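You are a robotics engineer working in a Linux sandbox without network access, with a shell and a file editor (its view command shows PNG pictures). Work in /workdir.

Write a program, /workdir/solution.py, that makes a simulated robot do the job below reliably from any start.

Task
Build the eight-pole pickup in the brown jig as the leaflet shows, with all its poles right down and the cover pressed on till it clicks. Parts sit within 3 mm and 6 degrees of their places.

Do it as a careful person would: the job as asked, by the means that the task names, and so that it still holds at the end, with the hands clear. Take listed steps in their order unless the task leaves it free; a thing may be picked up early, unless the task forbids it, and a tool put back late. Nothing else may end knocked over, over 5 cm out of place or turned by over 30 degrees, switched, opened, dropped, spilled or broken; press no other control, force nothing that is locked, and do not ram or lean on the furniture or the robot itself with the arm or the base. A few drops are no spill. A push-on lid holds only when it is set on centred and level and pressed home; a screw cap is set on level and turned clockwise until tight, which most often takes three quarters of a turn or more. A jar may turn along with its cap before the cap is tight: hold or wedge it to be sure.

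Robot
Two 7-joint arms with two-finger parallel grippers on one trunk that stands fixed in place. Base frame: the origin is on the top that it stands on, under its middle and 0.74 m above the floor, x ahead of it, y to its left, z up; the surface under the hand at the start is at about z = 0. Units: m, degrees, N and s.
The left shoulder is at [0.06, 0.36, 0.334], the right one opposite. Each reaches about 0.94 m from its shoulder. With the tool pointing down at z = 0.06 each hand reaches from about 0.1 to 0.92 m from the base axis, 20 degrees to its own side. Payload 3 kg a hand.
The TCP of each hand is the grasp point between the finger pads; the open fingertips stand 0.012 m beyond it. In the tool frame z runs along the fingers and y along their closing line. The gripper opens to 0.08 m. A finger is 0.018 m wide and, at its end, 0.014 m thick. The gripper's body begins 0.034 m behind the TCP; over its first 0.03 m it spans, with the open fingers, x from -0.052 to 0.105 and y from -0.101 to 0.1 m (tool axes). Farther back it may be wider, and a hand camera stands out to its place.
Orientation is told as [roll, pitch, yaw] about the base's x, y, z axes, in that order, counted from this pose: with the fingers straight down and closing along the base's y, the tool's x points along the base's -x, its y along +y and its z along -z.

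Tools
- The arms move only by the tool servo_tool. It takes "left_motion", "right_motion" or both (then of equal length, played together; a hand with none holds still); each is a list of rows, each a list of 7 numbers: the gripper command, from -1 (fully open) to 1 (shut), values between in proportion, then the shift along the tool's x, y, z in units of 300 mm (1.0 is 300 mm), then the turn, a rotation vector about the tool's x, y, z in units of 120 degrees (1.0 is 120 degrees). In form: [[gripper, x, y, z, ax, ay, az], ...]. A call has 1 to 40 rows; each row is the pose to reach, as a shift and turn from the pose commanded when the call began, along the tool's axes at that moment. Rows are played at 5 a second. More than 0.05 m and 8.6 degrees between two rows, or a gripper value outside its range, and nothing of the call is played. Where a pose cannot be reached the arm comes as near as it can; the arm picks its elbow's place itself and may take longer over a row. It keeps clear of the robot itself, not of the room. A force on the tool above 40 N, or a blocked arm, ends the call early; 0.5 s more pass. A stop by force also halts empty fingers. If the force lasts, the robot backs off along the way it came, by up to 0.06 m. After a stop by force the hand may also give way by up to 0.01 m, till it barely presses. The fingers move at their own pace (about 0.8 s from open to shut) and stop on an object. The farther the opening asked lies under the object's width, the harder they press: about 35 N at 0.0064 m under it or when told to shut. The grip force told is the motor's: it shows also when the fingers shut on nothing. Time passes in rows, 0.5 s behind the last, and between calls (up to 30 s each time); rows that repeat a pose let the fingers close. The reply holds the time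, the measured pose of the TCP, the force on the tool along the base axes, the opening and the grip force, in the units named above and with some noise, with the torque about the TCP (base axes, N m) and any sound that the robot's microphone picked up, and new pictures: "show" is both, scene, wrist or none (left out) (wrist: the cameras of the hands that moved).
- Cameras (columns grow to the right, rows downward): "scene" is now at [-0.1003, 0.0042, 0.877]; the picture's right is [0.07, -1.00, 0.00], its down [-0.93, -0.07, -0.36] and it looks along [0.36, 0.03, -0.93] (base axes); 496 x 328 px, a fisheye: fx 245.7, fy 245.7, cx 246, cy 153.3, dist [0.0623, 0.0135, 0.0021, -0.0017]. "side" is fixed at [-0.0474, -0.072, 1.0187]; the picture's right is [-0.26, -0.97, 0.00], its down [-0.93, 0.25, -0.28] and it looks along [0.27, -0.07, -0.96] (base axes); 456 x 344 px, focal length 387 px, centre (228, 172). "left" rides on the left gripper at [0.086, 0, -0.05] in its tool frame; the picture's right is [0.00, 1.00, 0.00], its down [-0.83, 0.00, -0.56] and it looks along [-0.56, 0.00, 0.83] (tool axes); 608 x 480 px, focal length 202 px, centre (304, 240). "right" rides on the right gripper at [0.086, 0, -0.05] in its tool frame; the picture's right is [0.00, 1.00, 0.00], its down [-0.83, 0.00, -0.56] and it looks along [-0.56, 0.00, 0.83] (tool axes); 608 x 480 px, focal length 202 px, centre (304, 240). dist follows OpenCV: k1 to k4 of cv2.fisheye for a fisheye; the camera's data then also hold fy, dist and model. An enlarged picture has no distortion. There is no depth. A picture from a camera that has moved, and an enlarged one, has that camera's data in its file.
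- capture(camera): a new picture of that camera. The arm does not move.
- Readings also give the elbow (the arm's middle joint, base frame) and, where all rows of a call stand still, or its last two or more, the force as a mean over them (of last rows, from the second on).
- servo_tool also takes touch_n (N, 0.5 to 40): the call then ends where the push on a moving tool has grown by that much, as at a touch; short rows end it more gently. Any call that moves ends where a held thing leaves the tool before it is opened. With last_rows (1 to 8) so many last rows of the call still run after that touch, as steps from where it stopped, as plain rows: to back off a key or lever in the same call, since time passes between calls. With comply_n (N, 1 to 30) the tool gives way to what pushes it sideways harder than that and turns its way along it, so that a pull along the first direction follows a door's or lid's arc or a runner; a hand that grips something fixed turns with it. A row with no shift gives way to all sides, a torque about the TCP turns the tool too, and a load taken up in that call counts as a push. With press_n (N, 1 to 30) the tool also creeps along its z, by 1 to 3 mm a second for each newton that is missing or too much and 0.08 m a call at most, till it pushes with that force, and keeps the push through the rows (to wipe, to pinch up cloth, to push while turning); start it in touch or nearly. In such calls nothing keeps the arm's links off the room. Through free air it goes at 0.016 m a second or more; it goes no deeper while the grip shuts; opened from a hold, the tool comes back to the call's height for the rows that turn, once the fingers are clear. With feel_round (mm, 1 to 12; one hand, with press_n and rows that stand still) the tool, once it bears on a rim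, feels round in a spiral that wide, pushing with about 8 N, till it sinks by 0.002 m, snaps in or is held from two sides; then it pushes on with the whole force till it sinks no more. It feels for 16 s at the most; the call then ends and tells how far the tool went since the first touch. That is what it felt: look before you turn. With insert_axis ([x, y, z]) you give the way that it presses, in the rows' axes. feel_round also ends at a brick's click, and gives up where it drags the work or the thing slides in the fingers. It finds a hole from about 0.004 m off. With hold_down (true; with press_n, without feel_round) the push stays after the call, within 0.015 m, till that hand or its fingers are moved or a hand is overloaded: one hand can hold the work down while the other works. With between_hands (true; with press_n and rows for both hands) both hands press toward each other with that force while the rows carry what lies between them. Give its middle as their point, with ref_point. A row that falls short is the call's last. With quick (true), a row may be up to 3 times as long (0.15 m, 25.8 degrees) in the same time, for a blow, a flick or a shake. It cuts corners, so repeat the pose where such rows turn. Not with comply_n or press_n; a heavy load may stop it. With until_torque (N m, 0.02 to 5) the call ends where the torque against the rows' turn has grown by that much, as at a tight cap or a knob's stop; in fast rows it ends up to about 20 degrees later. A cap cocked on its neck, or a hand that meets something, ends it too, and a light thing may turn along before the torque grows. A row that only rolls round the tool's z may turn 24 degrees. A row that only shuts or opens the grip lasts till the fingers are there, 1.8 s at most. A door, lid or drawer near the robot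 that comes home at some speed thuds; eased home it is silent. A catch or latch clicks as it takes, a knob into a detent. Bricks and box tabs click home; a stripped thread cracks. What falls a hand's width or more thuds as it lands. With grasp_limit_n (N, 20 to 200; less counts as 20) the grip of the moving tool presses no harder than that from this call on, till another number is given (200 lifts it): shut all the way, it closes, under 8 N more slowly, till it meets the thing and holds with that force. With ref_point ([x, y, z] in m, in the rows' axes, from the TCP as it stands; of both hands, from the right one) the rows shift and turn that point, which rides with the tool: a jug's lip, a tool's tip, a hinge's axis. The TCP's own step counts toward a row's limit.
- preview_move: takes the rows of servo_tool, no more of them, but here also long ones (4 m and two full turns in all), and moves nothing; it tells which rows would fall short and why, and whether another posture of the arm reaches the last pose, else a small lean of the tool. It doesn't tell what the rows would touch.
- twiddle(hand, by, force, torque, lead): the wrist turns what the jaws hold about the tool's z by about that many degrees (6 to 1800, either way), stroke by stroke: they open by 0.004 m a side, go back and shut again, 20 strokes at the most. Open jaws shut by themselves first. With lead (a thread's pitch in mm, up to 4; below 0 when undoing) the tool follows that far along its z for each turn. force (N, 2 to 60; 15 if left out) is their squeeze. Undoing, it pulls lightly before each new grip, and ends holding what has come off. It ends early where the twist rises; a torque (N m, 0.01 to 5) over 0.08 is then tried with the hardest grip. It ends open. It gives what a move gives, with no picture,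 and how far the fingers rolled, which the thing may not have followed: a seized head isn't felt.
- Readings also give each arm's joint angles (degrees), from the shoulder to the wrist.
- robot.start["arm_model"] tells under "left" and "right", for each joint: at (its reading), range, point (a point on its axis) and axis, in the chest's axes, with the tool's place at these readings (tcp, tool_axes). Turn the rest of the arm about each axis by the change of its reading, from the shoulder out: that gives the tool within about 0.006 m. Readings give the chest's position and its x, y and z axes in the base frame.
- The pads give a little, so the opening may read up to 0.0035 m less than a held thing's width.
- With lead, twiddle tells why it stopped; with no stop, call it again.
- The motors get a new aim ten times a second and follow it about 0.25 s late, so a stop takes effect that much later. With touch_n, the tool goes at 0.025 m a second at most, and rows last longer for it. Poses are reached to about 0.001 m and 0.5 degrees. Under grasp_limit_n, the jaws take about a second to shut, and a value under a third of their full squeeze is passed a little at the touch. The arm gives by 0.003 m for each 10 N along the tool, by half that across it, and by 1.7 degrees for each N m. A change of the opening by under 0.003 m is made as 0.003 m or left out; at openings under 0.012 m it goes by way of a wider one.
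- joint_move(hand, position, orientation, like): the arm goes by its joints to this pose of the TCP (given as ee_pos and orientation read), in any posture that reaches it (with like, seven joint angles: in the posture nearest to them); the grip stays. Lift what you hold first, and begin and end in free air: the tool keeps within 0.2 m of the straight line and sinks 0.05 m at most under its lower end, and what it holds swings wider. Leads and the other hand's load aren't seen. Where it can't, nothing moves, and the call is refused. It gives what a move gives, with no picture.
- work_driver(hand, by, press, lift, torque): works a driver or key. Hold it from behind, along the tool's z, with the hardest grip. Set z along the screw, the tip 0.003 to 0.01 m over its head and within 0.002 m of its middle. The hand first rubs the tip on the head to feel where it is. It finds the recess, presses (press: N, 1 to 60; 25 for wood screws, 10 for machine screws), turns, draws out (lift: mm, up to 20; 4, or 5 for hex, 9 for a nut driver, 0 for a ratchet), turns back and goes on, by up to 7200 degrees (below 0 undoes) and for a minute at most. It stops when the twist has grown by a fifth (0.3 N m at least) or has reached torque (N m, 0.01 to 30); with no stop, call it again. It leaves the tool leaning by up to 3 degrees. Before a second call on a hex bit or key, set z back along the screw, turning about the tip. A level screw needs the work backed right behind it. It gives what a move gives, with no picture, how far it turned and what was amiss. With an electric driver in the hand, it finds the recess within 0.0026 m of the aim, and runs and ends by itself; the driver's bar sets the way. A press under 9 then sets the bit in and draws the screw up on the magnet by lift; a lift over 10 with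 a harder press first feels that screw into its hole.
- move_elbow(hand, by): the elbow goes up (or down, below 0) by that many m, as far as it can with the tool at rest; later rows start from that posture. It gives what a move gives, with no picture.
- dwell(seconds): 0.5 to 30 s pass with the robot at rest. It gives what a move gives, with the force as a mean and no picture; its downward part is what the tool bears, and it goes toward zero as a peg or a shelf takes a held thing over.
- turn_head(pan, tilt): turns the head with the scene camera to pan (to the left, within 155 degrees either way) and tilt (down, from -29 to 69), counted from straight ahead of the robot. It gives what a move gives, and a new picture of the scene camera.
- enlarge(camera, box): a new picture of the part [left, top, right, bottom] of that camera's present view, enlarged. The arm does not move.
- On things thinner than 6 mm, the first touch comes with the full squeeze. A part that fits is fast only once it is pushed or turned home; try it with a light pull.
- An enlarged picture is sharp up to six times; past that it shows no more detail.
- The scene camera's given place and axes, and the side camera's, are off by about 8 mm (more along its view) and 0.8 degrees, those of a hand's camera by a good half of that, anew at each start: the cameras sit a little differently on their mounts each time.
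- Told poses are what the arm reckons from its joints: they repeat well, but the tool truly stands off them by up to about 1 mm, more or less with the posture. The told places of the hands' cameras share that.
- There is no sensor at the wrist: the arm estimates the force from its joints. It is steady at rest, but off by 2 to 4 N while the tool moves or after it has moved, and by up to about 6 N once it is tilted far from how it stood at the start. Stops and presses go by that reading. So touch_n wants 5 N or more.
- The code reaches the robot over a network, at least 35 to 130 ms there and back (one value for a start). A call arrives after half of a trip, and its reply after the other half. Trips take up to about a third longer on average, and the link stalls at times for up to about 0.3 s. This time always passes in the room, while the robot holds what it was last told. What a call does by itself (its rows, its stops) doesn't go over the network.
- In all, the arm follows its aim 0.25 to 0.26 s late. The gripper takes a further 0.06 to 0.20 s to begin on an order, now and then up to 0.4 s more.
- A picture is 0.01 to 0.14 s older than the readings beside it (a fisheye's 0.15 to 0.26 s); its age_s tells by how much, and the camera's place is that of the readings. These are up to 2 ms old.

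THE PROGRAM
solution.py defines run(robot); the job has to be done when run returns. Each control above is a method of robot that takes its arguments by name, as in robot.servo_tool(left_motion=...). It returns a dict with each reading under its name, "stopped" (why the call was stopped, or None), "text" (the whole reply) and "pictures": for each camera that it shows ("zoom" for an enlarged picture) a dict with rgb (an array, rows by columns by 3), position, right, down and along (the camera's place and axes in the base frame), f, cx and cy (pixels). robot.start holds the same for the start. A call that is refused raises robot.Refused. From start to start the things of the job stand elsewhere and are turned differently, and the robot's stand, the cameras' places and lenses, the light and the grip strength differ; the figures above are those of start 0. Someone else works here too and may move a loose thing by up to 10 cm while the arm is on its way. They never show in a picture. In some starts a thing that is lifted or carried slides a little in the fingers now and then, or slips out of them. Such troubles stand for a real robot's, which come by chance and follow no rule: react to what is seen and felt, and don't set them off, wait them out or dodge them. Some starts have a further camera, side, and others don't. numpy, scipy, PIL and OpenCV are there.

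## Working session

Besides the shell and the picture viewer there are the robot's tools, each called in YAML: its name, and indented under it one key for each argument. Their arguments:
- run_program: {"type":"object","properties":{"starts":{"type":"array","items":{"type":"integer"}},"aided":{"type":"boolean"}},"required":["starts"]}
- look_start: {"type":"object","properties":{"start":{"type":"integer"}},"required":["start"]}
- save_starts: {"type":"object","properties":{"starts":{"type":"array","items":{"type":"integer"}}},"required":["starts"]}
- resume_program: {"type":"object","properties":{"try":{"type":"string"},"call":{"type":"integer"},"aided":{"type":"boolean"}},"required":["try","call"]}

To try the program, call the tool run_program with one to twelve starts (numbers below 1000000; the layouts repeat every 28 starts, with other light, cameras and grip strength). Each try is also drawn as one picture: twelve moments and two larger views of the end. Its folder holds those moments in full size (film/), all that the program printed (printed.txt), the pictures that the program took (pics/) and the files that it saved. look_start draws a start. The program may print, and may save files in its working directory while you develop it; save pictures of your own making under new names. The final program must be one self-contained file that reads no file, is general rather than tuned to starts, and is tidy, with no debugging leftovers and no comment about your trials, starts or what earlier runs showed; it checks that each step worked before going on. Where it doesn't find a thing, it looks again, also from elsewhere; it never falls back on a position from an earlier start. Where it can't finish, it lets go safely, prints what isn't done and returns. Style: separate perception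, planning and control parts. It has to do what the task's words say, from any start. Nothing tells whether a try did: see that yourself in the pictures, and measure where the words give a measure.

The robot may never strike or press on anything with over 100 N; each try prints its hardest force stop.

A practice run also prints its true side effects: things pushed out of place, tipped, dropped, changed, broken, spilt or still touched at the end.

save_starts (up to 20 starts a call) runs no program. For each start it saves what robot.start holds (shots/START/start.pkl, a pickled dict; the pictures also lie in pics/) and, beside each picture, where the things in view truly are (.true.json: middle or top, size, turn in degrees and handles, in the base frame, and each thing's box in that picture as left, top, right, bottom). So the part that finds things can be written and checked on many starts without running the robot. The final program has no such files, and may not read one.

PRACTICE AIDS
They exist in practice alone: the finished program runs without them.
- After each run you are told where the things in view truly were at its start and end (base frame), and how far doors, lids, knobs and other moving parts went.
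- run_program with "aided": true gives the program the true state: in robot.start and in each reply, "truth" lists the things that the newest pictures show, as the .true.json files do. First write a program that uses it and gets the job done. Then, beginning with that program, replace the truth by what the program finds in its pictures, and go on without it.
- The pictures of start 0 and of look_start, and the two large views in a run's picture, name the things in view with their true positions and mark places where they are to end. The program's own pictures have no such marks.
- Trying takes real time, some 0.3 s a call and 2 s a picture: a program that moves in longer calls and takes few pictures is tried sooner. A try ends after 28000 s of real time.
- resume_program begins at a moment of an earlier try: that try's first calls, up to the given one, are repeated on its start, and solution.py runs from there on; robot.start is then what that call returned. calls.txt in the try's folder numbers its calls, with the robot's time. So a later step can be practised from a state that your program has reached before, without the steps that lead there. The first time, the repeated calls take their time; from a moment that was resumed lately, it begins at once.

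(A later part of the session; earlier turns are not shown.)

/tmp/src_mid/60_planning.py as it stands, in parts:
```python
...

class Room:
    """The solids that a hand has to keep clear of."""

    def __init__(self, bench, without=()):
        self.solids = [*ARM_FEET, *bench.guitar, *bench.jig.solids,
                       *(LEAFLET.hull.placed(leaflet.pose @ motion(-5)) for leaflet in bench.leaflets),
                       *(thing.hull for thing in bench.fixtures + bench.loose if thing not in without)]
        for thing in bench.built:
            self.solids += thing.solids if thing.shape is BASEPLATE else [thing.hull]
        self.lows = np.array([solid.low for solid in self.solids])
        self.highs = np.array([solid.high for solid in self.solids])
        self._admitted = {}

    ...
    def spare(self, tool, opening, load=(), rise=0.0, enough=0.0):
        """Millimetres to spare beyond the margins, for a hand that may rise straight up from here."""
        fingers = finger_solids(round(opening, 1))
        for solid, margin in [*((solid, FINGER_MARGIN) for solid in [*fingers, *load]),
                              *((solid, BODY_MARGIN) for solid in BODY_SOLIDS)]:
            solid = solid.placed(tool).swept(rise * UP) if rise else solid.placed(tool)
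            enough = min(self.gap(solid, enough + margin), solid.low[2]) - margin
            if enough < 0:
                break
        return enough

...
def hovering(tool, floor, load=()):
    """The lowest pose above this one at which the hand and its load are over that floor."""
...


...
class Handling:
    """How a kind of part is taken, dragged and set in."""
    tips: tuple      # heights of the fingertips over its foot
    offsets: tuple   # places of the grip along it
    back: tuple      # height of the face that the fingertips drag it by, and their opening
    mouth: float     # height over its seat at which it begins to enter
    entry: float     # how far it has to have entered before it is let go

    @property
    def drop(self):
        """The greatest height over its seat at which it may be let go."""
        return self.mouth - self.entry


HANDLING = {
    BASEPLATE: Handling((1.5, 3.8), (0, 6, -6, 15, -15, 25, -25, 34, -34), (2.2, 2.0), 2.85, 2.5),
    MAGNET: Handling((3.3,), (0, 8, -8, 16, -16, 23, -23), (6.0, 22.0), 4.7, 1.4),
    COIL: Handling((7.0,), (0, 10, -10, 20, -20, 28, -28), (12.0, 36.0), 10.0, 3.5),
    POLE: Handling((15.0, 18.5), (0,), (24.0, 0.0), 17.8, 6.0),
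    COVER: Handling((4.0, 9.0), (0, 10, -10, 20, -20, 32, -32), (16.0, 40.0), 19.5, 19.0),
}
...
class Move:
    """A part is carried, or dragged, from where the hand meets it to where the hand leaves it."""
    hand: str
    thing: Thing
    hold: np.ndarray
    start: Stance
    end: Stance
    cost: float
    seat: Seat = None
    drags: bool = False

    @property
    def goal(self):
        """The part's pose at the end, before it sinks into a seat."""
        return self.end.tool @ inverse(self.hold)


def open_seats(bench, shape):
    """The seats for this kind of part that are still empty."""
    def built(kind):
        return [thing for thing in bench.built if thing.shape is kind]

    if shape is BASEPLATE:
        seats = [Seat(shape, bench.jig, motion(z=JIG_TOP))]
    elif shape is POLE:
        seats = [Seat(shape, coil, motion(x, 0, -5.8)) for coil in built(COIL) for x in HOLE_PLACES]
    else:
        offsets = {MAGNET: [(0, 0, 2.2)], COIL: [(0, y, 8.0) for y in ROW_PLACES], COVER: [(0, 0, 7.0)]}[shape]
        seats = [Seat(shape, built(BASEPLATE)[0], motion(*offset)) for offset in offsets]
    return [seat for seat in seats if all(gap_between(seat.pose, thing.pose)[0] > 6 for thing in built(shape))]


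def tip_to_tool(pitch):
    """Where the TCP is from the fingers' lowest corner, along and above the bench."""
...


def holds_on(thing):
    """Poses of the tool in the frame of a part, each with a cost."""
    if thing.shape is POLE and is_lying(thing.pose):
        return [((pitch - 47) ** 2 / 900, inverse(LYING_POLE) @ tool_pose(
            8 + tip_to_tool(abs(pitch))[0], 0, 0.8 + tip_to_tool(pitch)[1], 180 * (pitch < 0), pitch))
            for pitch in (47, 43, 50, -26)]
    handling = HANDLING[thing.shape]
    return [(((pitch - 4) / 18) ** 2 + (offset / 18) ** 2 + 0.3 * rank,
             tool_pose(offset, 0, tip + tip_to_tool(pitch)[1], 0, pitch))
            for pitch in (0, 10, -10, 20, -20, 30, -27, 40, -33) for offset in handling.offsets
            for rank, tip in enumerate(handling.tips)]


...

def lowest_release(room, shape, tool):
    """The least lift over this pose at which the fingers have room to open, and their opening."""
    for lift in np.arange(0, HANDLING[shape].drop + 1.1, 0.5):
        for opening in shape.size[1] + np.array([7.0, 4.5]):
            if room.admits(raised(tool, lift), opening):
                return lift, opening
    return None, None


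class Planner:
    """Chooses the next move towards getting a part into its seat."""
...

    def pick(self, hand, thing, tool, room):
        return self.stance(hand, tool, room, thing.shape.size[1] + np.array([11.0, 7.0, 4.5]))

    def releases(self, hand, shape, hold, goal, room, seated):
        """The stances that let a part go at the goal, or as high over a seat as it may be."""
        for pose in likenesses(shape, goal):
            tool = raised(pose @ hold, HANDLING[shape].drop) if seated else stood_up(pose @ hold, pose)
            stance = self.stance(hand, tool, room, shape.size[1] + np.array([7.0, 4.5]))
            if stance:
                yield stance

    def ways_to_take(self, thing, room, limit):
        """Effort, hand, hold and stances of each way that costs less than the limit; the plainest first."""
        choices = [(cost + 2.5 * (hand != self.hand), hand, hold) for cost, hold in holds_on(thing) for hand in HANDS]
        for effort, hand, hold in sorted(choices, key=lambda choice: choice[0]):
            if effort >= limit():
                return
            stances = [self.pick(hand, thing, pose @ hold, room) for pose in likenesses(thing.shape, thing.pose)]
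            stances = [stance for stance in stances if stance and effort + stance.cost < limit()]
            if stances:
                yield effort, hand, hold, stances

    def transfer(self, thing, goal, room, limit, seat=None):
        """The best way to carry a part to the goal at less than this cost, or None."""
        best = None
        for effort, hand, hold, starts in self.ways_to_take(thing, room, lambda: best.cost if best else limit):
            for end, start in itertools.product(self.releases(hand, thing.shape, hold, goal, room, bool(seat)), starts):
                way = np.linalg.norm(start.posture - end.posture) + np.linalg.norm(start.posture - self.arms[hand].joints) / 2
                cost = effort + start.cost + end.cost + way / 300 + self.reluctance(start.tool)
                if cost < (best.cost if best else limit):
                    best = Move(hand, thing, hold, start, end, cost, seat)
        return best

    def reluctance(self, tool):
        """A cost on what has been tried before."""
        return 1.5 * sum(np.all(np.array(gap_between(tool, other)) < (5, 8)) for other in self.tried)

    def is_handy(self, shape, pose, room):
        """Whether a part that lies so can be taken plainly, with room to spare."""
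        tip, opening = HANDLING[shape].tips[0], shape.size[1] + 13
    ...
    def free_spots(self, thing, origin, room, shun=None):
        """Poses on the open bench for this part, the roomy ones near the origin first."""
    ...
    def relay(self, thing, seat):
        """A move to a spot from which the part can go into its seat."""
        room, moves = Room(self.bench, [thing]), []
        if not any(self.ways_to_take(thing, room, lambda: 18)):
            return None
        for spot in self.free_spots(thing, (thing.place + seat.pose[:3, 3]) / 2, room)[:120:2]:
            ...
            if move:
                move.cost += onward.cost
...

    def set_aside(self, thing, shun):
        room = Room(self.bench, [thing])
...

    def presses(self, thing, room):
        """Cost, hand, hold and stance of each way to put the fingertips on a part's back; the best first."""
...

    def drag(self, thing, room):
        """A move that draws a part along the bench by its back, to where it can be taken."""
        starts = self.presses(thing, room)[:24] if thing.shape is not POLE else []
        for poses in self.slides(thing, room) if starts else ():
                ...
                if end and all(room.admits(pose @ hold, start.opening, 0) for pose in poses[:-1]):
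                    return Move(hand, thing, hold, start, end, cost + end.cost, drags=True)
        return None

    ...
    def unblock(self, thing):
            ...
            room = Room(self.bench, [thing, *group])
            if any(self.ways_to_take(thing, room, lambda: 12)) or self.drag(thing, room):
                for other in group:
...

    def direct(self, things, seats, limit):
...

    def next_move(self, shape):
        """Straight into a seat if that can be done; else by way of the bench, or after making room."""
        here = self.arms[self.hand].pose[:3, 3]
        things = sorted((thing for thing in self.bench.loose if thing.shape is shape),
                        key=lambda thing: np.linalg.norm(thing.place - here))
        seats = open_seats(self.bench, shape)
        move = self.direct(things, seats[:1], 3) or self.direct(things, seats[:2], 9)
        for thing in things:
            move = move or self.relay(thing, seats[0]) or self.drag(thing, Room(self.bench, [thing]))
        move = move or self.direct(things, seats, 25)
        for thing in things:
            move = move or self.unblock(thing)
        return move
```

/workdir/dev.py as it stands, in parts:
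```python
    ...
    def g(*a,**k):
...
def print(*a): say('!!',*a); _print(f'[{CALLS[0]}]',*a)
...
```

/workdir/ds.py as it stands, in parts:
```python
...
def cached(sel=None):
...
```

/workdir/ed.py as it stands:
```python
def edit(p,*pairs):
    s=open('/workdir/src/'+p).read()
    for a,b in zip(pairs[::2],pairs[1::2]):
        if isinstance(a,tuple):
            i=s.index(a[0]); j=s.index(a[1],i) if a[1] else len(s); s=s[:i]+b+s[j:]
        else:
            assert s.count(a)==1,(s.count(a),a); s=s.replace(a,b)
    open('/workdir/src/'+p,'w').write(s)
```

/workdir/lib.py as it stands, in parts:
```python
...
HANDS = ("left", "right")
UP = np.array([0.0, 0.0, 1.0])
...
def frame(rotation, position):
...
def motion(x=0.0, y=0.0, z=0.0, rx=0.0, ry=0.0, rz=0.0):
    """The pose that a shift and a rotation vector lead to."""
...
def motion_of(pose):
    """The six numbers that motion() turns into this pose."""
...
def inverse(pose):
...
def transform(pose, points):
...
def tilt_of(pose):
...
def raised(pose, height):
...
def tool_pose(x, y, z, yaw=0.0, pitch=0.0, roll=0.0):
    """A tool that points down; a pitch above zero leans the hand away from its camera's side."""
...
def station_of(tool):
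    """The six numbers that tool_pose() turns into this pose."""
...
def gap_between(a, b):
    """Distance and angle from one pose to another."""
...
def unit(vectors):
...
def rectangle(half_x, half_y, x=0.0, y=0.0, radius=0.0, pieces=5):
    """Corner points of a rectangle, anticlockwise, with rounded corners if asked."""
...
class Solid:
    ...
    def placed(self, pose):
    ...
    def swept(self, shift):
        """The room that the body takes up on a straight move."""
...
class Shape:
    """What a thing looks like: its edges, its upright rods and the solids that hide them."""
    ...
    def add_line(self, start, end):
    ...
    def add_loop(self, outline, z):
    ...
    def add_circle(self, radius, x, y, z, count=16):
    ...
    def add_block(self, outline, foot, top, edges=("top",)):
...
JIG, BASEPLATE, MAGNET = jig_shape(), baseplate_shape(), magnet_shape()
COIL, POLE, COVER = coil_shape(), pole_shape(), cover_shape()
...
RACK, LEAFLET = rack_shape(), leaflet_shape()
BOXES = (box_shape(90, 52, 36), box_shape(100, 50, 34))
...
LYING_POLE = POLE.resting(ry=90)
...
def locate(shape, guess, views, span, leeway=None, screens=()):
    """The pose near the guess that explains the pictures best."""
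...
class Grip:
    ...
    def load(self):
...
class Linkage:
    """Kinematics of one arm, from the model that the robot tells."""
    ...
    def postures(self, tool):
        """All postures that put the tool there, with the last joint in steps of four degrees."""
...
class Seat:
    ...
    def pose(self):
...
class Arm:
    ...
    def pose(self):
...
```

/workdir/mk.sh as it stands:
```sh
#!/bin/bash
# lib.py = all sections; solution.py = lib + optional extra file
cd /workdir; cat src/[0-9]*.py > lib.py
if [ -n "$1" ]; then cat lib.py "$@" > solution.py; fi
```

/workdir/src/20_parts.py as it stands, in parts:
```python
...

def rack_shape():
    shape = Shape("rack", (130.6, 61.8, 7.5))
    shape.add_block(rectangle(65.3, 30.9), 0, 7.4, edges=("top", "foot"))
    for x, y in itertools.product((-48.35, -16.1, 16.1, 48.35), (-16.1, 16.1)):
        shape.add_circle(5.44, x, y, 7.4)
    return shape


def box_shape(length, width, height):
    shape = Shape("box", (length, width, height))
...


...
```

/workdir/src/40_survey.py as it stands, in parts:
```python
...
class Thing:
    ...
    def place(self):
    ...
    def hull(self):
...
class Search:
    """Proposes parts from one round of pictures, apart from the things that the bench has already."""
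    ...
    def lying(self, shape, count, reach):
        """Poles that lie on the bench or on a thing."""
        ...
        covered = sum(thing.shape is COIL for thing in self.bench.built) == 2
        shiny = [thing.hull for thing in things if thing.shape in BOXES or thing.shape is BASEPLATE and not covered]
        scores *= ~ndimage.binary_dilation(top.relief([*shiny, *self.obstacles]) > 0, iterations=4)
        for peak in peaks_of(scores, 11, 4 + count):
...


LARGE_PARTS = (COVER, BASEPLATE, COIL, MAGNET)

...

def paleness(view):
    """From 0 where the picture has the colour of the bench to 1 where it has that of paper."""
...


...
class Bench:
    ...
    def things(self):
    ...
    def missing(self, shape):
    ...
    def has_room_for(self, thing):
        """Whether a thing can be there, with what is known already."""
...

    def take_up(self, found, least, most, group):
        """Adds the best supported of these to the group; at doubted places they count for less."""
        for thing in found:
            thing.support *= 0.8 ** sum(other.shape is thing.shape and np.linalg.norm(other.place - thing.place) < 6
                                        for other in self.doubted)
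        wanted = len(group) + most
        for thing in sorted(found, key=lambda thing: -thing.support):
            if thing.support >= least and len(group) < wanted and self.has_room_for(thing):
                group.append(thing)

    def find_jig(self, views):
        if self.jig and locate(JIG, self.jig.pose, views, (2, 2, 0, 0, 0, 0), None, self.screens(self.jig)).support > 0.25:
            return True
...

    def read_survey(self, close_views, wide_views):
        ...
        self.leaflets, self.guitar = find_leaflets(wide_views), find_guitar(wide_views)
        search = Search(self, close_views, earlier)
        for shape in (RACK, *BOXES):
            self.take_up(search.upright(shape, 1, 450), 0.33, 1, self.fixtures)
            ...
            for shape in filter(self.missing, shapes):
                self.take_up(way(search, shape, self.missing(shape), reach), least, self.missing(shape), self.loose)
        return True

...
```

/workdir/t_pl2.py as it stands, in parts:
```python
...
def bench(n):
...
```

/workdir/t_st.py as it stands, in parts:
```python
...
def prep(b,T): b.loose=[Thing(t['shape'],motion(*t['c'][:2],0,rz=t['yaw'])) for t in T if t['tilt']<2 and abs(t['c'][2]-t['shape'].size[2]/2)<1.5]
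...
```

View /workdir/v/a.png

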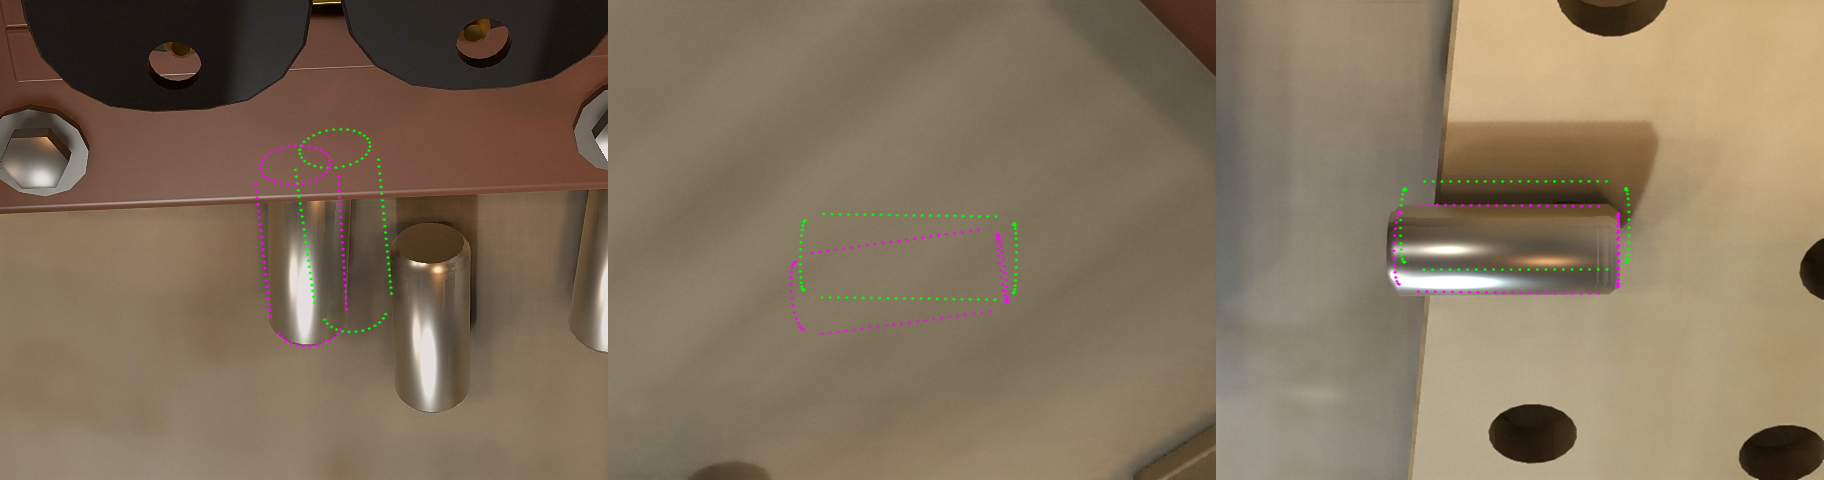

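```bash
cd /workdir; ./py -c "
import lay
for t in lay.things(11):
    if t['name'].split()[0] not in ('steel','wound'): print(t['name'],t['centre'],t['size'])
"; cat > /tmp/e1.py <<'EOF'
from ed import edit
edit('40_survey.py',
('LARGE_PARTS = (','def paleness('),
'''FLAT_PARTS = (COVER, BASEPLATE, COIL, MAGNET)
ALL_PARTS = (*FLAT_PARTS, POLE)

# The way to search, what for, how far from the jig, and the least support; the surest come first.
SEARCHES = ((Search.upright, ALL_PARTS, 260, 0.44), (Search.unmoved, ALL_PARTS, 0, 0.3),
            (Search.upright, ALL_PARTS, 400, 0.44), (Search.fallen, FLAT_PARTS, 260, 0.44),
            (Search.lying, [POLE], 260, 0.42), (Search.leaning, [POLE], 260, 0.5), (Search.lying, [POLE], 450, 0.42),
            (Search.upright, ALL_PARTS, 260, 0.38), (Search.lying, [POLE], 260, 0.34),
            (Search.upright, ALL_PARTS, 260, 0.3), (Search.fallen, FLAT_PARTS, 260, 0.33),
            (Search.leaning, [POLE], 260, 0.38), (Search.lying, [POLE], 260, 0.22))


''',
('    def take_up(','    def find_jig('),
'''    def take_up(self, found, least, most, group):
        """Adds the best supported of these to the group; at doubted places they count for less."""
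        def merit(thing):
            return thing.support * 0.8 ** sum(other.shape is thing.shape and np.linalg.norm(other.place - thing.place) < 8
                                              for other in self.doubted)

        wanted = len(group) + most
        for thing in sorted(found, key=merit, reverse=True):
            if merit(thing) >= least and len(group) < wanted and self.has_room_for(thing):
                group.append(thing)

''',
'''        search = Search(self, close_views, earlier)
''','''        search, found = Search(self, close_views, earlier), {}
''',
'''                self.take_up(way(search, shape, self.missing(shape), reach), least, self.missing(shape), self.loose)
''','''                if (way, shape, reach) not in found:
                    found[way, shape, reach] = way(search, shape, self.missing(shape), reach)
                self.take_up(found[way, shape, reach], least, self.missing(shape), self.loose)
''')
EOF
./py /tmp/e1.py; ./mk.sh; (./py t_sv4.py a r > /tmp/o1 2>&1 &  ./py t_sv4.py b > /tmp/o2 2>&1; wait); cat /tmp/o1 /tmp/o2 | grep -E "MISS|X|rror"
```

```text
brass baseplate [0.164, -0.102, 0.009] [0.09, 0.047, 0.018]
flat ceramic magnet [0.333, -0.304, 0.003] [0.066, 0.012, 0.006]
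cream pickup cover [0.283, -0.055, 0.008] [0.094, 0.052, 0.016]
pickup leaflet [0.596, -0.16, 0.133] [0.42, 0.193, 0.265]
carton leaflet [0.504, -0.72, 0.133] [0.42, 0.193, 0.265]
boxed tuner set [0.3, -0.575, 0.017] [0.1, 0.05, 0.034]
boxed pickup [0.225, -0.46, 0.018] [0.09, 0.052, 0.036]
boxed knob set [0.3, -0.7, 0.015] [0.075, 0.045, 0.03]
34a pol0.41/0/t0 pol0.53/1/t90 pol0.50/0/t90 pol0.65/0/t2 polX0.29/117/t90 | MISS pol[373, -216, 12]t139 3 44s
36a pol0.53/1/t90 pol0.52/3/t90 pol0.45/1/t90 polX0.45/7/t90 | MISS pol[373, -191, 5]t90 3 41s
37a pol0.57/1/t90 pol0.57/1/t90 polX0.29/64/t90 | MISS pol[327, -206, 21]t90 3 39s
39a pol0.55/1/t90 pol0.51/1/t90 pol0.51/0/t90 pol0.51/1/t90 polX0.47/9/t90 | MISS pol[404, -232, 15]t90 3 38s
28b coi0.40/1/t0 cov0.71/0/t16 bas0.70/2/t15 magX0.51/205/t41 pol0.46/2/t90 pol0.43/1/t90 polX0.27/93/t90 | MISS mag[276, -181, 21]t6 pol[370, -130, 12]t0 3 95s
34b pol0.43/0/t0 pol0.39/0/t0 cov0.67/1/t20 pol0.52/1/t90 pol0.66/1/t42 pol0.41/1/t90 polX0.23/41/t90 | MISS pol[338, -171, 28]t0 3 51s
36b cov0.65/1/t4 coi0.57/1/t9 pol0.50/3/t90 polX0.28/56/t90 pol0.26/2/t90 polX0.26/56/t90 | MISS pol[335, -176, 19]t90 pol[373, -191, 5]t90 3 62s
37b mag0.76/0/t1 pol0.59/1/t90 pol0.57/0/t90 pol0.55/0/t90 polX0.47/172/t33 | MISS pol[327, -206, 21]t90 3 66s
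39b cov0.68/1/t23 pol0.53/0/t90 pol0.51/1/t90 pol0.50/1/t90 pol0.49/1/t90 polX0.48/11/t90 | MISS pol[404, -232, 15]t90 3 67s
46b pol0.55/1/t90 pol0.51/1/t90 pol0.66/0/t1 polX0.37/111/t90 | MISS pol[375, -220, 11]t133 3 38sTraceback (most recent call last):
  File "<string>", line 4, in <module>
    if t['name'].split()[0] not in ('steel','wound'): print(t['name'],t['centre'],t['size'])
                                                                                  ~^^^^^^^^
KeyError: 'size'
```

```bash
cd /workdir; ./py -c "
import lay
for t in lay.things(11):
    if 'rack' in t['name'] or 'jig' in t['name']: print(t)
"; cat > /tmp/t.py <<'EOF'
from t_st import *
for n,b,V,T in cached(['39a','36a']):
    prep(b,T); S=Search(b,V,[])
    for reach in (260,450):
        F=S.lying(POLE,5,reach); print([(f.place.round().tolist(),round(float(f.support),2)) for f in F]); b.take_up(F,0.42,8,b.loose)
EOF
./py /tmp/t.py
```

```text
[([332.0, -172.0, 18.0], 0.53), ([249.0, -98.0, 5.0], 0.52), ([388.0, -147.0, 5.0], 0.45), ([373.0, -192.0, 5.0], 0.41), ([352.0, -341.0, 17.0], 0.29), ([36.0, -40.0, 5.0], 0.28), ([384.0, -74.0, 5.0], 0.25), ([454.0, -198.0, 5.0], 0.24), ([387.0, -48.0, 5.0], 0.24)]
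[([334.0, -174.0, 26.0], 0.45), ([373.0, -192.0, 5.0], 0.41), ([246.0, -95.0, 14.0], 0.39), ([284.0, -632.0, 5.0], 0.3), ([352.0, -341.0, 17.0], 0.29), ([36.0, -40.0, 5.0], 0.28), ([384.0, -74.0, 5.0], 0.25), ([454.0, -198.0, 5.0], 0.25), ([387.0, -48.0, 5.0], 0.24)]
[([264.0, -174.0, 5.0], 0.55), ([280.0, -304.0, 5.0], 0.51), ([265.0, -196.0, 5.0], 0.51), ([345.0, -306.0, 5.0], 0.51), ([405.0, -232.0, 12.0], 0.39), ([295.0, -259.0, 19.0], 0.26), ([293.0, -133.0, 19.0], 0.24), ([357.0, -261.0, 19.0], 0.23), ([305.0, -161.0, 39.0], 0.22)]
[([268.0, -195.0, 14.0], 0.47), ([405.0, -232.0, 12.0], 0.39), ([280.0, -308.0, 14.0], 0.35), ([344.0, -306.0, 15.0], 0.31), ([286.0, -631.0, 5.0], 0.31), ([265.0, -178.0, 16.0], 0.31), ([295.0, -259.0, 19.0], 0.26), ([293.0, -133.0, 19.0], 0.24), ([318.0, -627.0, 5.0], 0.24)]
```

```bash
cd /workdir; cat > /tmp/e1.py <<'EOF'
from ed import edit
edit('40_survey.py',
'if thing.shape in BOXES or thing.shape is BASEPLATE and not covered]','''if thing.shape in BOXES or thing.shape is BASEPLATE and not covered
                 or thing.shape is POLE and thing in self.bench.loose]''')
EOF
./py /tmp/e1.py; ./mk.sh; cat > /tmp/t.py <<'EOF'
from t_st import *
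top=Shape('r',RACK.size); top.add_loop(rectangle(65.3,30.9),7.4)
hol=Shape('r',RACK.size)
for x, y in itertools.product((-48.35, -16.1, 16.1, 48.35), (-16.1, 16.1)): hol.add_circle(5.44, x, y, 7.4)
for n,b,V,T in cached(['39a','36a','35a','29a','23r']):
    r=b.fixtures[0]
    for s in (top,hol):
        f=locate(s,r.pose,V,(1,1,4,0,0,0),(2,2,5,.02,.02,1)); print(n,f.pose[:3,3],round(f.support,2))
    print([t['c'] for t in T if t['c'][2]>13 and t['c'][0]>395])
EOF
./py /tmp/t.py
```

```text
29a [ 427.19 -250.14    2.29] 0.7
29a [ 427.32 -249.74    2.48] 0.83
[]
35a [ 426.65 -249.55    2.53] 0.74
35a [ 426.78 -249.59    2.68] 0.82
[]
36a [ 426.51 -250.59    2.32] 0.78
36a [ 426.58 -250.36    2.66] 0.84
[]
39a [ 426.68 -250.91    2.34] 0.75
39a [ 426.77 -250.61    2.68] 0.75
[array([ 404., -232.,   15.])]
23r [ 426.59 -248.99    2.11] 0.75
23r [ 426.68 -249.11    2.36] 0.84
[]
```

```bash
cd /workdir; cat > /tmp/e1.py <<'EOF'
from ed import edit
edit('20_parts.py',('def rack_shape():','def box_shape('),
'''def rack_shape():
    shape = Shape("rack", (130, 61.6, 10))
    shape.add_block(rectangle(64.9, 30.8), 0, 10.0, edges=("top", "foot"))
    for x, y in itertools.product((-48, -16, 16, 48), (-16, 16)):
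        shape.add_circle(5.4, x, y, 10.0)
    return shape


''')
EOF
./py /tmp/e1.py; ./mk.sh; cat > /tmp/t.py <<'EOF'
from t_st import *
for n,b,V,T in cached(['39a','35a','23r']):
    r=b.fixtures[0]; f=locate(RACK,r.pose,V,(1,1,2,0,0,0),(2,2,5,.02,.02,1)); print(n,f.pose[:3,3],round(f.support,2),end=' ')
    for a,c in (((-60,30.8),(60,30.8)),((-60,-30.8),(60,-30.8)),((64.9,-28),(64.9,28)),((-64.9,-28),(-64.9,28))):
        s=Shape('r',RACK.size); s.add_line((*a,10),(*c,10)); g=locate(s,f.pose,V,(0,0,0,0,0,0),(2,2,.01,.01,.01,.01)); print(motion_of(inverse(f.pose)@g.pose)[:2],end='')
    print()
EOF
./py /tmp/t.py
```

```text
35a [ 426.51 -249.57    0.17] 0.8 [0. 0.][-0.    0.05][0. 0.][ 0. -0.]
39a [ 426.64 -250.64    0.09] 0.77 [0.  0.1][-0.    0.12][-0.03 -0.  ][0.24 0.  ]
23r [ 426.51 -249.15   -0.11] 0.84 [0.   0.03][0.   0.13][-0.04  0.  ][ 0.04 -0.  ]
```

```bash
cd /workdir; cat > /tmp/e1.py <<'EOF'
from ed import edit
edit('60_planning.py',
'''class Room:
''','''def way_up(tool):
    """The way out of a grasp: as near to straight up as the faces of the jaws allow."""
    return unit(UP - tool[2, 1] * tool[:3, 1])


class Room:
''',
'''                       *(thing.hull for thing in bench.fixtures + bench.loose if thing not in without)]
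        for thing in bench.built:
            self.solids += thing.solids if thing.shape is BASEPLATE else [thing.hull]
''','''                       *(thing.hull for thing in bench.fixtures)]
        for thing in bench.built + bench.loose:
            if thing not in without:
                self.solids += thing.solids if thing.shape is BASEPLATE else [thing.hull]
''',
'for a hand that may rise straight up from here','for a hand that may rise so far from here',
'solid.placed(tool).swept(rise * UP) if rise','solid.placed(tool).swept(rise * way_up(tool)) if rise',
'''    tips: tuple      # heights of the fingertips over its foot
''','''    flank: float     # height of the sides that it is held by
    tips: tuple      # heights of the fingertips over its foot
''',
'Handling((1.5, 3.8)','Handling(8.0, (1.5, 3.8)','Handling((3.3,)','Handling(6.0, (3.3,)','Handling((7.0,)','Handling(12.0, (7.0,)',
'Handling((15.0, 18.5)','Handling(24.0, (15.0, 18.5)','Handling((4.0, 9.0)','Handling(16.0, (4.0, 9.0)',
('''    hold: np.ndarray
    start: Stance''','def open_seats('),
'''    hold: np.ndarray
    start: Stance
    end: Stance
    goal: np.ndarray
    cost: float
    seat: Seat = None
    drags: bool = False


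''',
('def holds_on(thing):','def lowest_release('),
'''def width_in(shape, hold):
    """How wide a part is between jaws that are placed so."""
    return np.abs(hold[:3, 1]) @ np.r_[shape.size[:2], HANDLING[shape].flank]


def holds_on(thing, goal):
    """Poses of the tool in the frame of a part that is to go to the goal, each with a cost."""
    if thing.lies:
        return holds_on_lying_pole(not Thing(POLE, goal).lies)
    handling = HANDLING[thing.shape]
    grounds = [(0.3 * rank, motion(z=tip)) for rank, tip in enumerate(handling.tips)]
    for roll, overlap in itertools.product((0, 10, -10, 20, -20), (6, 3)) if thing.has_fallen and thing.shape is not POLE else ():
        rolled = motion(z=handling.flank / 2, rx=roll)
        edge = transform(inverse(rolled), [(0, side * thing.shape.size[1] / 2, handling.flank) for side in (-1, 1)])[:, 2].min()
        grounds.append((abs(roll) / 8 + 3 / overlap, rolled @ motion(z=edge - overlap)))
    return [(cost + ((pitch - 4) / 18) ** 2 + (offset / 18) ** 2, ground @ tool_pose(offset, 0, tip_to_tool(pitch)[1], 0, pitch))
            for pitch in (0, 10, -10, 20, -20, 30, -27, 40, -33) for offset in handling.offsets for cost, ground in grounds]


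def holds_on_lying_pole(to_stand):
    """Steep holds near one end let a pole be stood up; any hold that spans it will do to lay it elsewhere."""
    def hold(along, skew, pitch, aside=0.0):
        ahead, above = tip_to_tool(pitch)
        return inverse(LYING_POLE) @ motion(along, rz=skew) @ tool_pose(ahead + aside, 0, 0.8 + above, 0, pitch)

    if to_stand:
        return [(cost, hold(8, 180 * (pitch < 0), pitch)) for cost, pitch in ((0, 47), (0.5, 50), (1, 43), (3, -26))]
    pitches = (0, 15, -15, 30, -27)
    across = [((pitch / 18) ** 2 + abs(along) / 8, hold(along, 0, pitch)) for pitch in pitches for along in (0, 6, -6, 10, -10)]
    endwise = [(1.5 + (pitch / 18) ** 2 + abs(aside) / 8, hold(0, 90, pitch, aside))
               for pitch in pitches for aside in ((0, 6.5, -6.5) if abs(pitch) < 20 else (0,))]
    askew = [(4 + (pitch / 18) ** 2 + abs(aside) / 2, hold(0, skew, pitch, aside - tip_to_tool(pitch)[0]))
             for pitch in (0, 10, -10) for skew in (18, -18, 36, -36, 54, -54, 72, -72) for aside in (0, 3, -3)]
    return across + endwise + askew


def likenesses(shape, pose):
    """The poses in which a part is the same as in this one."""
    if Thing(shape, pose).lies:
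        return [motion(*transform(pose, (0, 0, 12)), rz=np.degrees(np.arctan2(y, x))) @ motion(ry=np.degrees(np.arccos(z)))
                @ motion(z=-12) for x, y, z in (pose[:3, 2], -pose[:3, 2])]
    return [pose @ motion(rz=turn) for turn in range(0, 360, 15 if shape is POLE else 180)]


def levelled(tool, foot):
    """The tool turned towards upright about a part's foot, as far as the part still rights itself when let go."""
    yaw, pitch = station_of(tool)[3:5]
    pitch += np.clip(np.clip(pitch, -31, 45) - pitch, -13, 13)
    turned_tool = tool_pose(*foot, yaw, pitch) @ inverse(frame(tool[:3, :3], foot)) @ tool
    return hovering(raised(turned_tool, gap_between(tool, turned_tool)[1] / 12), 1.1)


''',
('    def pick(self, hand','    def reluctance('),
'''    def releases(self, hand, shape, hold, goal, room, seated):
        """The part's poses and the stances that let it go at the goal, or as high over a seat as it may be."""
        for pose in likenesses(shape, goal):
            tool = raised(pose @ hold, HANDLING[shape].drop) if seated else levelled(pose @ hold, pose[:3, 3])
            stance = self.stance(hand, tool, room, width_in(shape, hold) + np.array([7.0, 4.5]))
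            if stance:
                yield pose, stance

    def ways_to_take(self, thing, goal, room, limit):
        """Effort, hand, hold and stances of each way that costs less than the limit; the plainest first."""
        choices = [(cost + 2.5 * (hand != self.hand), hand, hold) for cost, hold in holds_on(thing, goal) for hand in HANDS]
        poses = likenesses(thing.shape, thing.pose)
        for effort, hand, hold in sorted(choices, key=lambda choice: choice[0]):
            if effort >= limit():
                return
            openings = width_in(thing.shape, hold) + np.array([11.0, 7.0, 4.5])
            stances = [self.stance(hand, pose @ hold, room, openings) for pose in poses]
            stances = [stance for stance in stances if stance and effort + stance.cost < limit()]
            if stances:
                yield effort, hand, hold, stances

    def can_take(self, thing, goal, room, limit):
        return any(self.ways_to_take(thing, goal, room, lambda: limit))

    def transfer(self, thing, goal, room, limit, seat=None):
        """The best way to carry a part to the goal at less than this cost, or None."""
        best = None
        for effort, hand, hold, starts in self.ways_to_take(thing, goal, room, lambda: best.cost if best else limit):
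            for (pose, end), start in itertools.product(self.releases(hand, thing.shape, hold, goal, room, bool(seat)), starts):
                way = np.linalg.norm(start.posture - end.posture) + np.linalg.norm(start.posture - self.arms[hand].joints) / 2
                cost = effort + start.cost + end.cost + way / 300 + self.reluctance(start.tool)
                if cost < (best.cost if best else limit):
                    best = Move(hand, thing, hold, start, end, pose, cost, seat)
        return best

''',
'''        if not any(self.ways_to_take(thing, room, lambda: 18)):''','''        if not self.can_take(thing, seat.pose, room, 18):''',
('    def set_aside(','    def presses('),
'''    def set_aside(self, thing, shun=None):
        """A move that sets a part on its foot on the open bench; a lying pole may first have to be laid elsewhere."""
        room = Room(self.bench, [thing])
        spots = self.free_spots(thing, thing.place, room, shun)
        handy = (spot for spot in spots[:120:2] if thing.shape is POLE or self.is_handy(thing.shape, spot, room))
        move = self.first_transfer(thing, handy, room)
        if move or not thing.lies:
            return move
        beds = ((spot @ motion(rz=yaw) @ LYING_POLE, spot) for spot in spots[:120:2] for yaw in range(0, 180, 30))
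        return self.first_transfer(thing, (bed for bed, spot in beds if self.transfer(Thing(POLE, bed), spot, room, 9)), room)

    def first_transfer(self, thing, goals, room):
        """The best way to one of the first goals that the part can be carried to."""
        moves = []
        for goal in goals:
            if not self.can_take(thing, goal, room, 16):
                break
            move = self.transfer(thing, goal, room, moves[-1].cost if moves else 22)
            moves += [move] if move else moves[-1:]
            if len(moves) > 5:
                break
        return moves[-1] if moves else None

    def places_for(self, move, shape, hold):
        """Moves that end with a held part on the open bench."""
        room, thing = Room(self.bench), Thing(shape, self.arms[move.hand].pose @ inverse(hold))
        for spot in self.free_spots(thing, thing.place, room)[:120:2]:
            goal = spot @ LYING_POLE if Thing(shape, move.goal).lies else spot
            for pose, end in self.releases(move.hand, shape, hold, goal, room, False):
                if end.cost < 8:
                    yield Move(move.hand, move.thing, hold, move.start, end, pose, end.cost)
                    break

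''',
'return Move(hand, thing, hold, start, end, cost + end.cost, drags=True)','return Move(hand, thing, hold, start, end, poses[-1], cost + end.cost, drags=True)',
'starts = self.presses(thing, room)[:24] if thing.shape is not POLE else []','starts = self.presses(thing, room)[:24] if thing.shape is not POLE and not thing.has_fallen else []',
'if any(self.ways_to_take(thing, room, lambda: 12)) or self.drag(thing, room):','if self.can_take(thing, thing.pose, room, 12) or self.drag(thing, room):',
('    def next_move(',None),
'''    def next_move(self, shape):
        """What has fallen onto something is cleared away first; then the part goes in, directly or not."""
        here = self.arms[self.hand].pose[:3, 3]
        loose = sorted(self.bench.loose, key=lambda thing: np.linalg.norm(thing.place - here))
        heaped = sorted((thing for thing in loose if thing.has_fallen and thing.hull.high[2] > 11.5),
                        key=lambda thing: -thing.place[2])
        wanted = [thing for thing in loose if thing.shape is shape]
        ready, seats = [thing for thing in wanted if not thing.has_fallen], open_seats(self.bench, shape)

        def moves():
            yield from map(self.set_aside, heaped)
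            yield self.direct(ready, seats[:1], 3)
            yield self.direct(ready, seats[:2], 9)
            for thing in ready:
                yield self.relay(thing, seats[0])
                yield self.drag(thing, Room(self.bench, [thing]))
            yield self.direct(ready, seats, 25)
            yield from (self.set_aside(thing) for thing in wanted if thing.has_fallen and thing not in heaped)
            yield from map(self.unblock, wanted)

        return next(filter(None, moves()), None)
''')
EOF
./py /tmp/e1.py; ./mk.sh; cat >> t_pl2.py <<'EOF'
class FakeArm:
    def __init__(s,st,h): s.linkage=Linkage(st,h); s.pose=tool_pose(300,-100 if h=='left' else -500,330); s.joints=s.linkage.postures(s.pose)[0]
def planner(n):
    st=pickle.load(open(f'shots/{int(n[:2])%28}/start.pkl','rb')); b=bench(n); A={h:FakeArm(st,h) for h in HANDS}; P=Planner(b,A)
    for h,a in A.items(): a.joints=P.reach[h].best(a.pose)[1]
    return b,P
def show(m):
    if not m: return 'NONE'
    s,e=station_of(m.start.tool),station_of(m.end.tool)
    return f"{m.hand[0].upper()}{m.cost:.0f} w{width_in(m.thing.shape,m.hold):.0f}+{m.start.opening-width_in(m.thing.shape,m.hold):.0f} p{s[4]:.0f}r{s[5]:.0f}>p{e[4]:.0f}{'L' if Thing(m.thing.shape,m.goal).lies else ''}"
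if __name__=='__main__':
  for n in sys.argv[1:]:
    b,P=planner(n); out=[]
    for th in [t for t in b.loose if t.has_fallen and (t.shape is not POLE or n[-1]!='b')]:
        keep=b.loose; b.loose=[t for t in keep if t is th or not t.has_fallen]; t0=time.time(); m=P.set_aside(th); b.loose=keep
        out.append(f"{th.shape.name[:3]}{th.place.round().astype(int).tolist()}t{tilt_of(th.pose):.0f} {show(m)} {time.time()-t0:.0f}s")
    print(n,' | '.join(out),flush=True)
EOF
(./py t_sv4.py a r > /tmp/o1 2>&1 &  ./py t_sv4.py b > /tmp/o2 2>&1; wait); cat /tmp/o1 /tmp/o2 | grep -E "MISS|X|rror" | cut -c1-150
```

```text
Still running in the background as job /tmp/bash_jobs.1000/5d1a8c0a0151 (pid 7074).
```

```bash
cd /workdir; (timeout 550 ./py t_pl2.py 22r 23r 25r 14r 21r 28a 29a 34a 35a 36a 28b 29b 34b 35b > /tmp/o1 2>&1 &  timeout 550 ./py t_pl2.py 37a 38a 39a 44a 46a 36b 37b 38b 39b 44b > /tmp/o2 2>&1; wait); cat /tmp/o1 /tmp/o2
```

```text
22r pol[382, -205, 5]t90 L4 w16+11 p-0r0>p-0L 4s
23r pol[221, -276, 5]t90 L1 w10+11 p0r0>p0L 6s
25r pol[390, -161, 5]t90 L1 w10+7 p-0r0>p-0L 4s
14r coi[328, -463, 21]t19 R5 w22+11 p35r12>p20 8s
Traceback (most recent call last):
  File "/workdir/t_pl2.py", line 26, in <module>
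    b,P=planner(n); out=[]
        ~~~~~~~^^^
  File "/workdir/t_pl2.py", line 17, in planner
    st=pickle.load(open(f'shots/{int(n[:2])%28}/start.pkl','rb')); b=bench(n); A={h:FakeArm(st,h) for h in HANDS}; P=Planner(b,A)
                                                                     ~~~~~^^^
  File "/workdir/t_pl2.py", line 11, in bench
    b.fixtures=[Thing([s for s in (RACK,*BOXES) if (s.size==z).all()][0],p) for z,p in d['fixtures']]
                      ~~~~~~~~~~~~~~~~~~~~~~~~~~~~~~~~~~~~~~~~~~~~~~~^^^
IndexError: list index out of range
37a pol[240, -218, 5]t90 L0 w10+11 p0r0>p-0L 3s | pol[374, -193, 5]t90 NONE 0s | pol[210, -324, 17]t90 L1 w10+11 p47r0>p-31 3s
38a pol[264, -147, 5]t90 L2 w10+11 p47r0>p-31 3s | pol[226, -208, 5]t90 L2 w24+11 p-0r-0>p0L 3s | pol[359, -297, 5]t90 L7 w10+11 p-26r0>p51 2s | pol[275, -314, 5]t90 L0 w10+11 p0r0>p0L 4s
39a pol[264, -174, 5]t90 L2 w10+11 p47r0>p-31 2s | pol[280, -304, 5]t90 R16 w10+11 p-26r0>p51 1s | pol[265, -196, 5]t90 L2 w24+11 p-0r-0>p0L 2s | pol[345, -306, 5]t90 R10 w10+11 p47r0>p-31 1s | pol[404, -233, 15]t90 L0 w10+11 p0r0>p0L 1s
44a pol[238, -165, 5]t90 L3 w10+11 p47r0>p-31 1s | pol[402, -166, 5]t90 L6 w22+11 p0r0>p-0L 3s | pol[320, -219, 46]t1 L0 w10+11 p1r1>p-0 3s
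46a pol[262, -153, 5]t90 L2 w10+11 p47r0>p-31 1s | pol[253, -188, 5]t90 L3 w10+11 p47r0>p-31 2s | pol[336, -193, 28]t0 L0 w10+11 p0r-0>p-0 2s | pol[374, -220, 11]t47 NONE 1s
36b cov[337, -187, 24]t4 L0 w51+11 p2r3>p-0 1s | coi[331, -255, 22]t9 L0 w22+11 p-3r9>p-0 1s
37b mag[343, -256, 17]t1 L2 w12+11 p20r2>p20 1s
38b cov[344, -140, 22]t23 L1 w51+11 p4r22>p10 2s
39b cov[309, -147, 32]t23 L1 w51+11 p-4r-23>p-0 2s
Traceback (most recent call last):
  File "/workdir/t_pl2.py", line 26, in <module>
    b,P=planner(n); out=[]
        ~~~~~~~^^^
  File "/workdir/t_pl2.py", line 17, in planner
    st=pickle.load(open(f'shots/{int(n[:2])%28}/start.pkl','rb')); b=bench(n); A={h:FakeArm(st,h) for h in HANDS}; P=Planner(b,A)
                                                                     ~~~~~^^^
  File "/workdir/t_pl2.py", line 11, in bench
    b.fixtures=[Thing([s for s in (RACK,*BOXES) if (s.size==z).all()][0],p) for z,p in d['fixtures']]
                      ~~~~~~~~~~~~~~~~~~~~~~~~~~~~~~~~~~~~~~~~~~~~~~~^^^
IndexError: list index out of range
```

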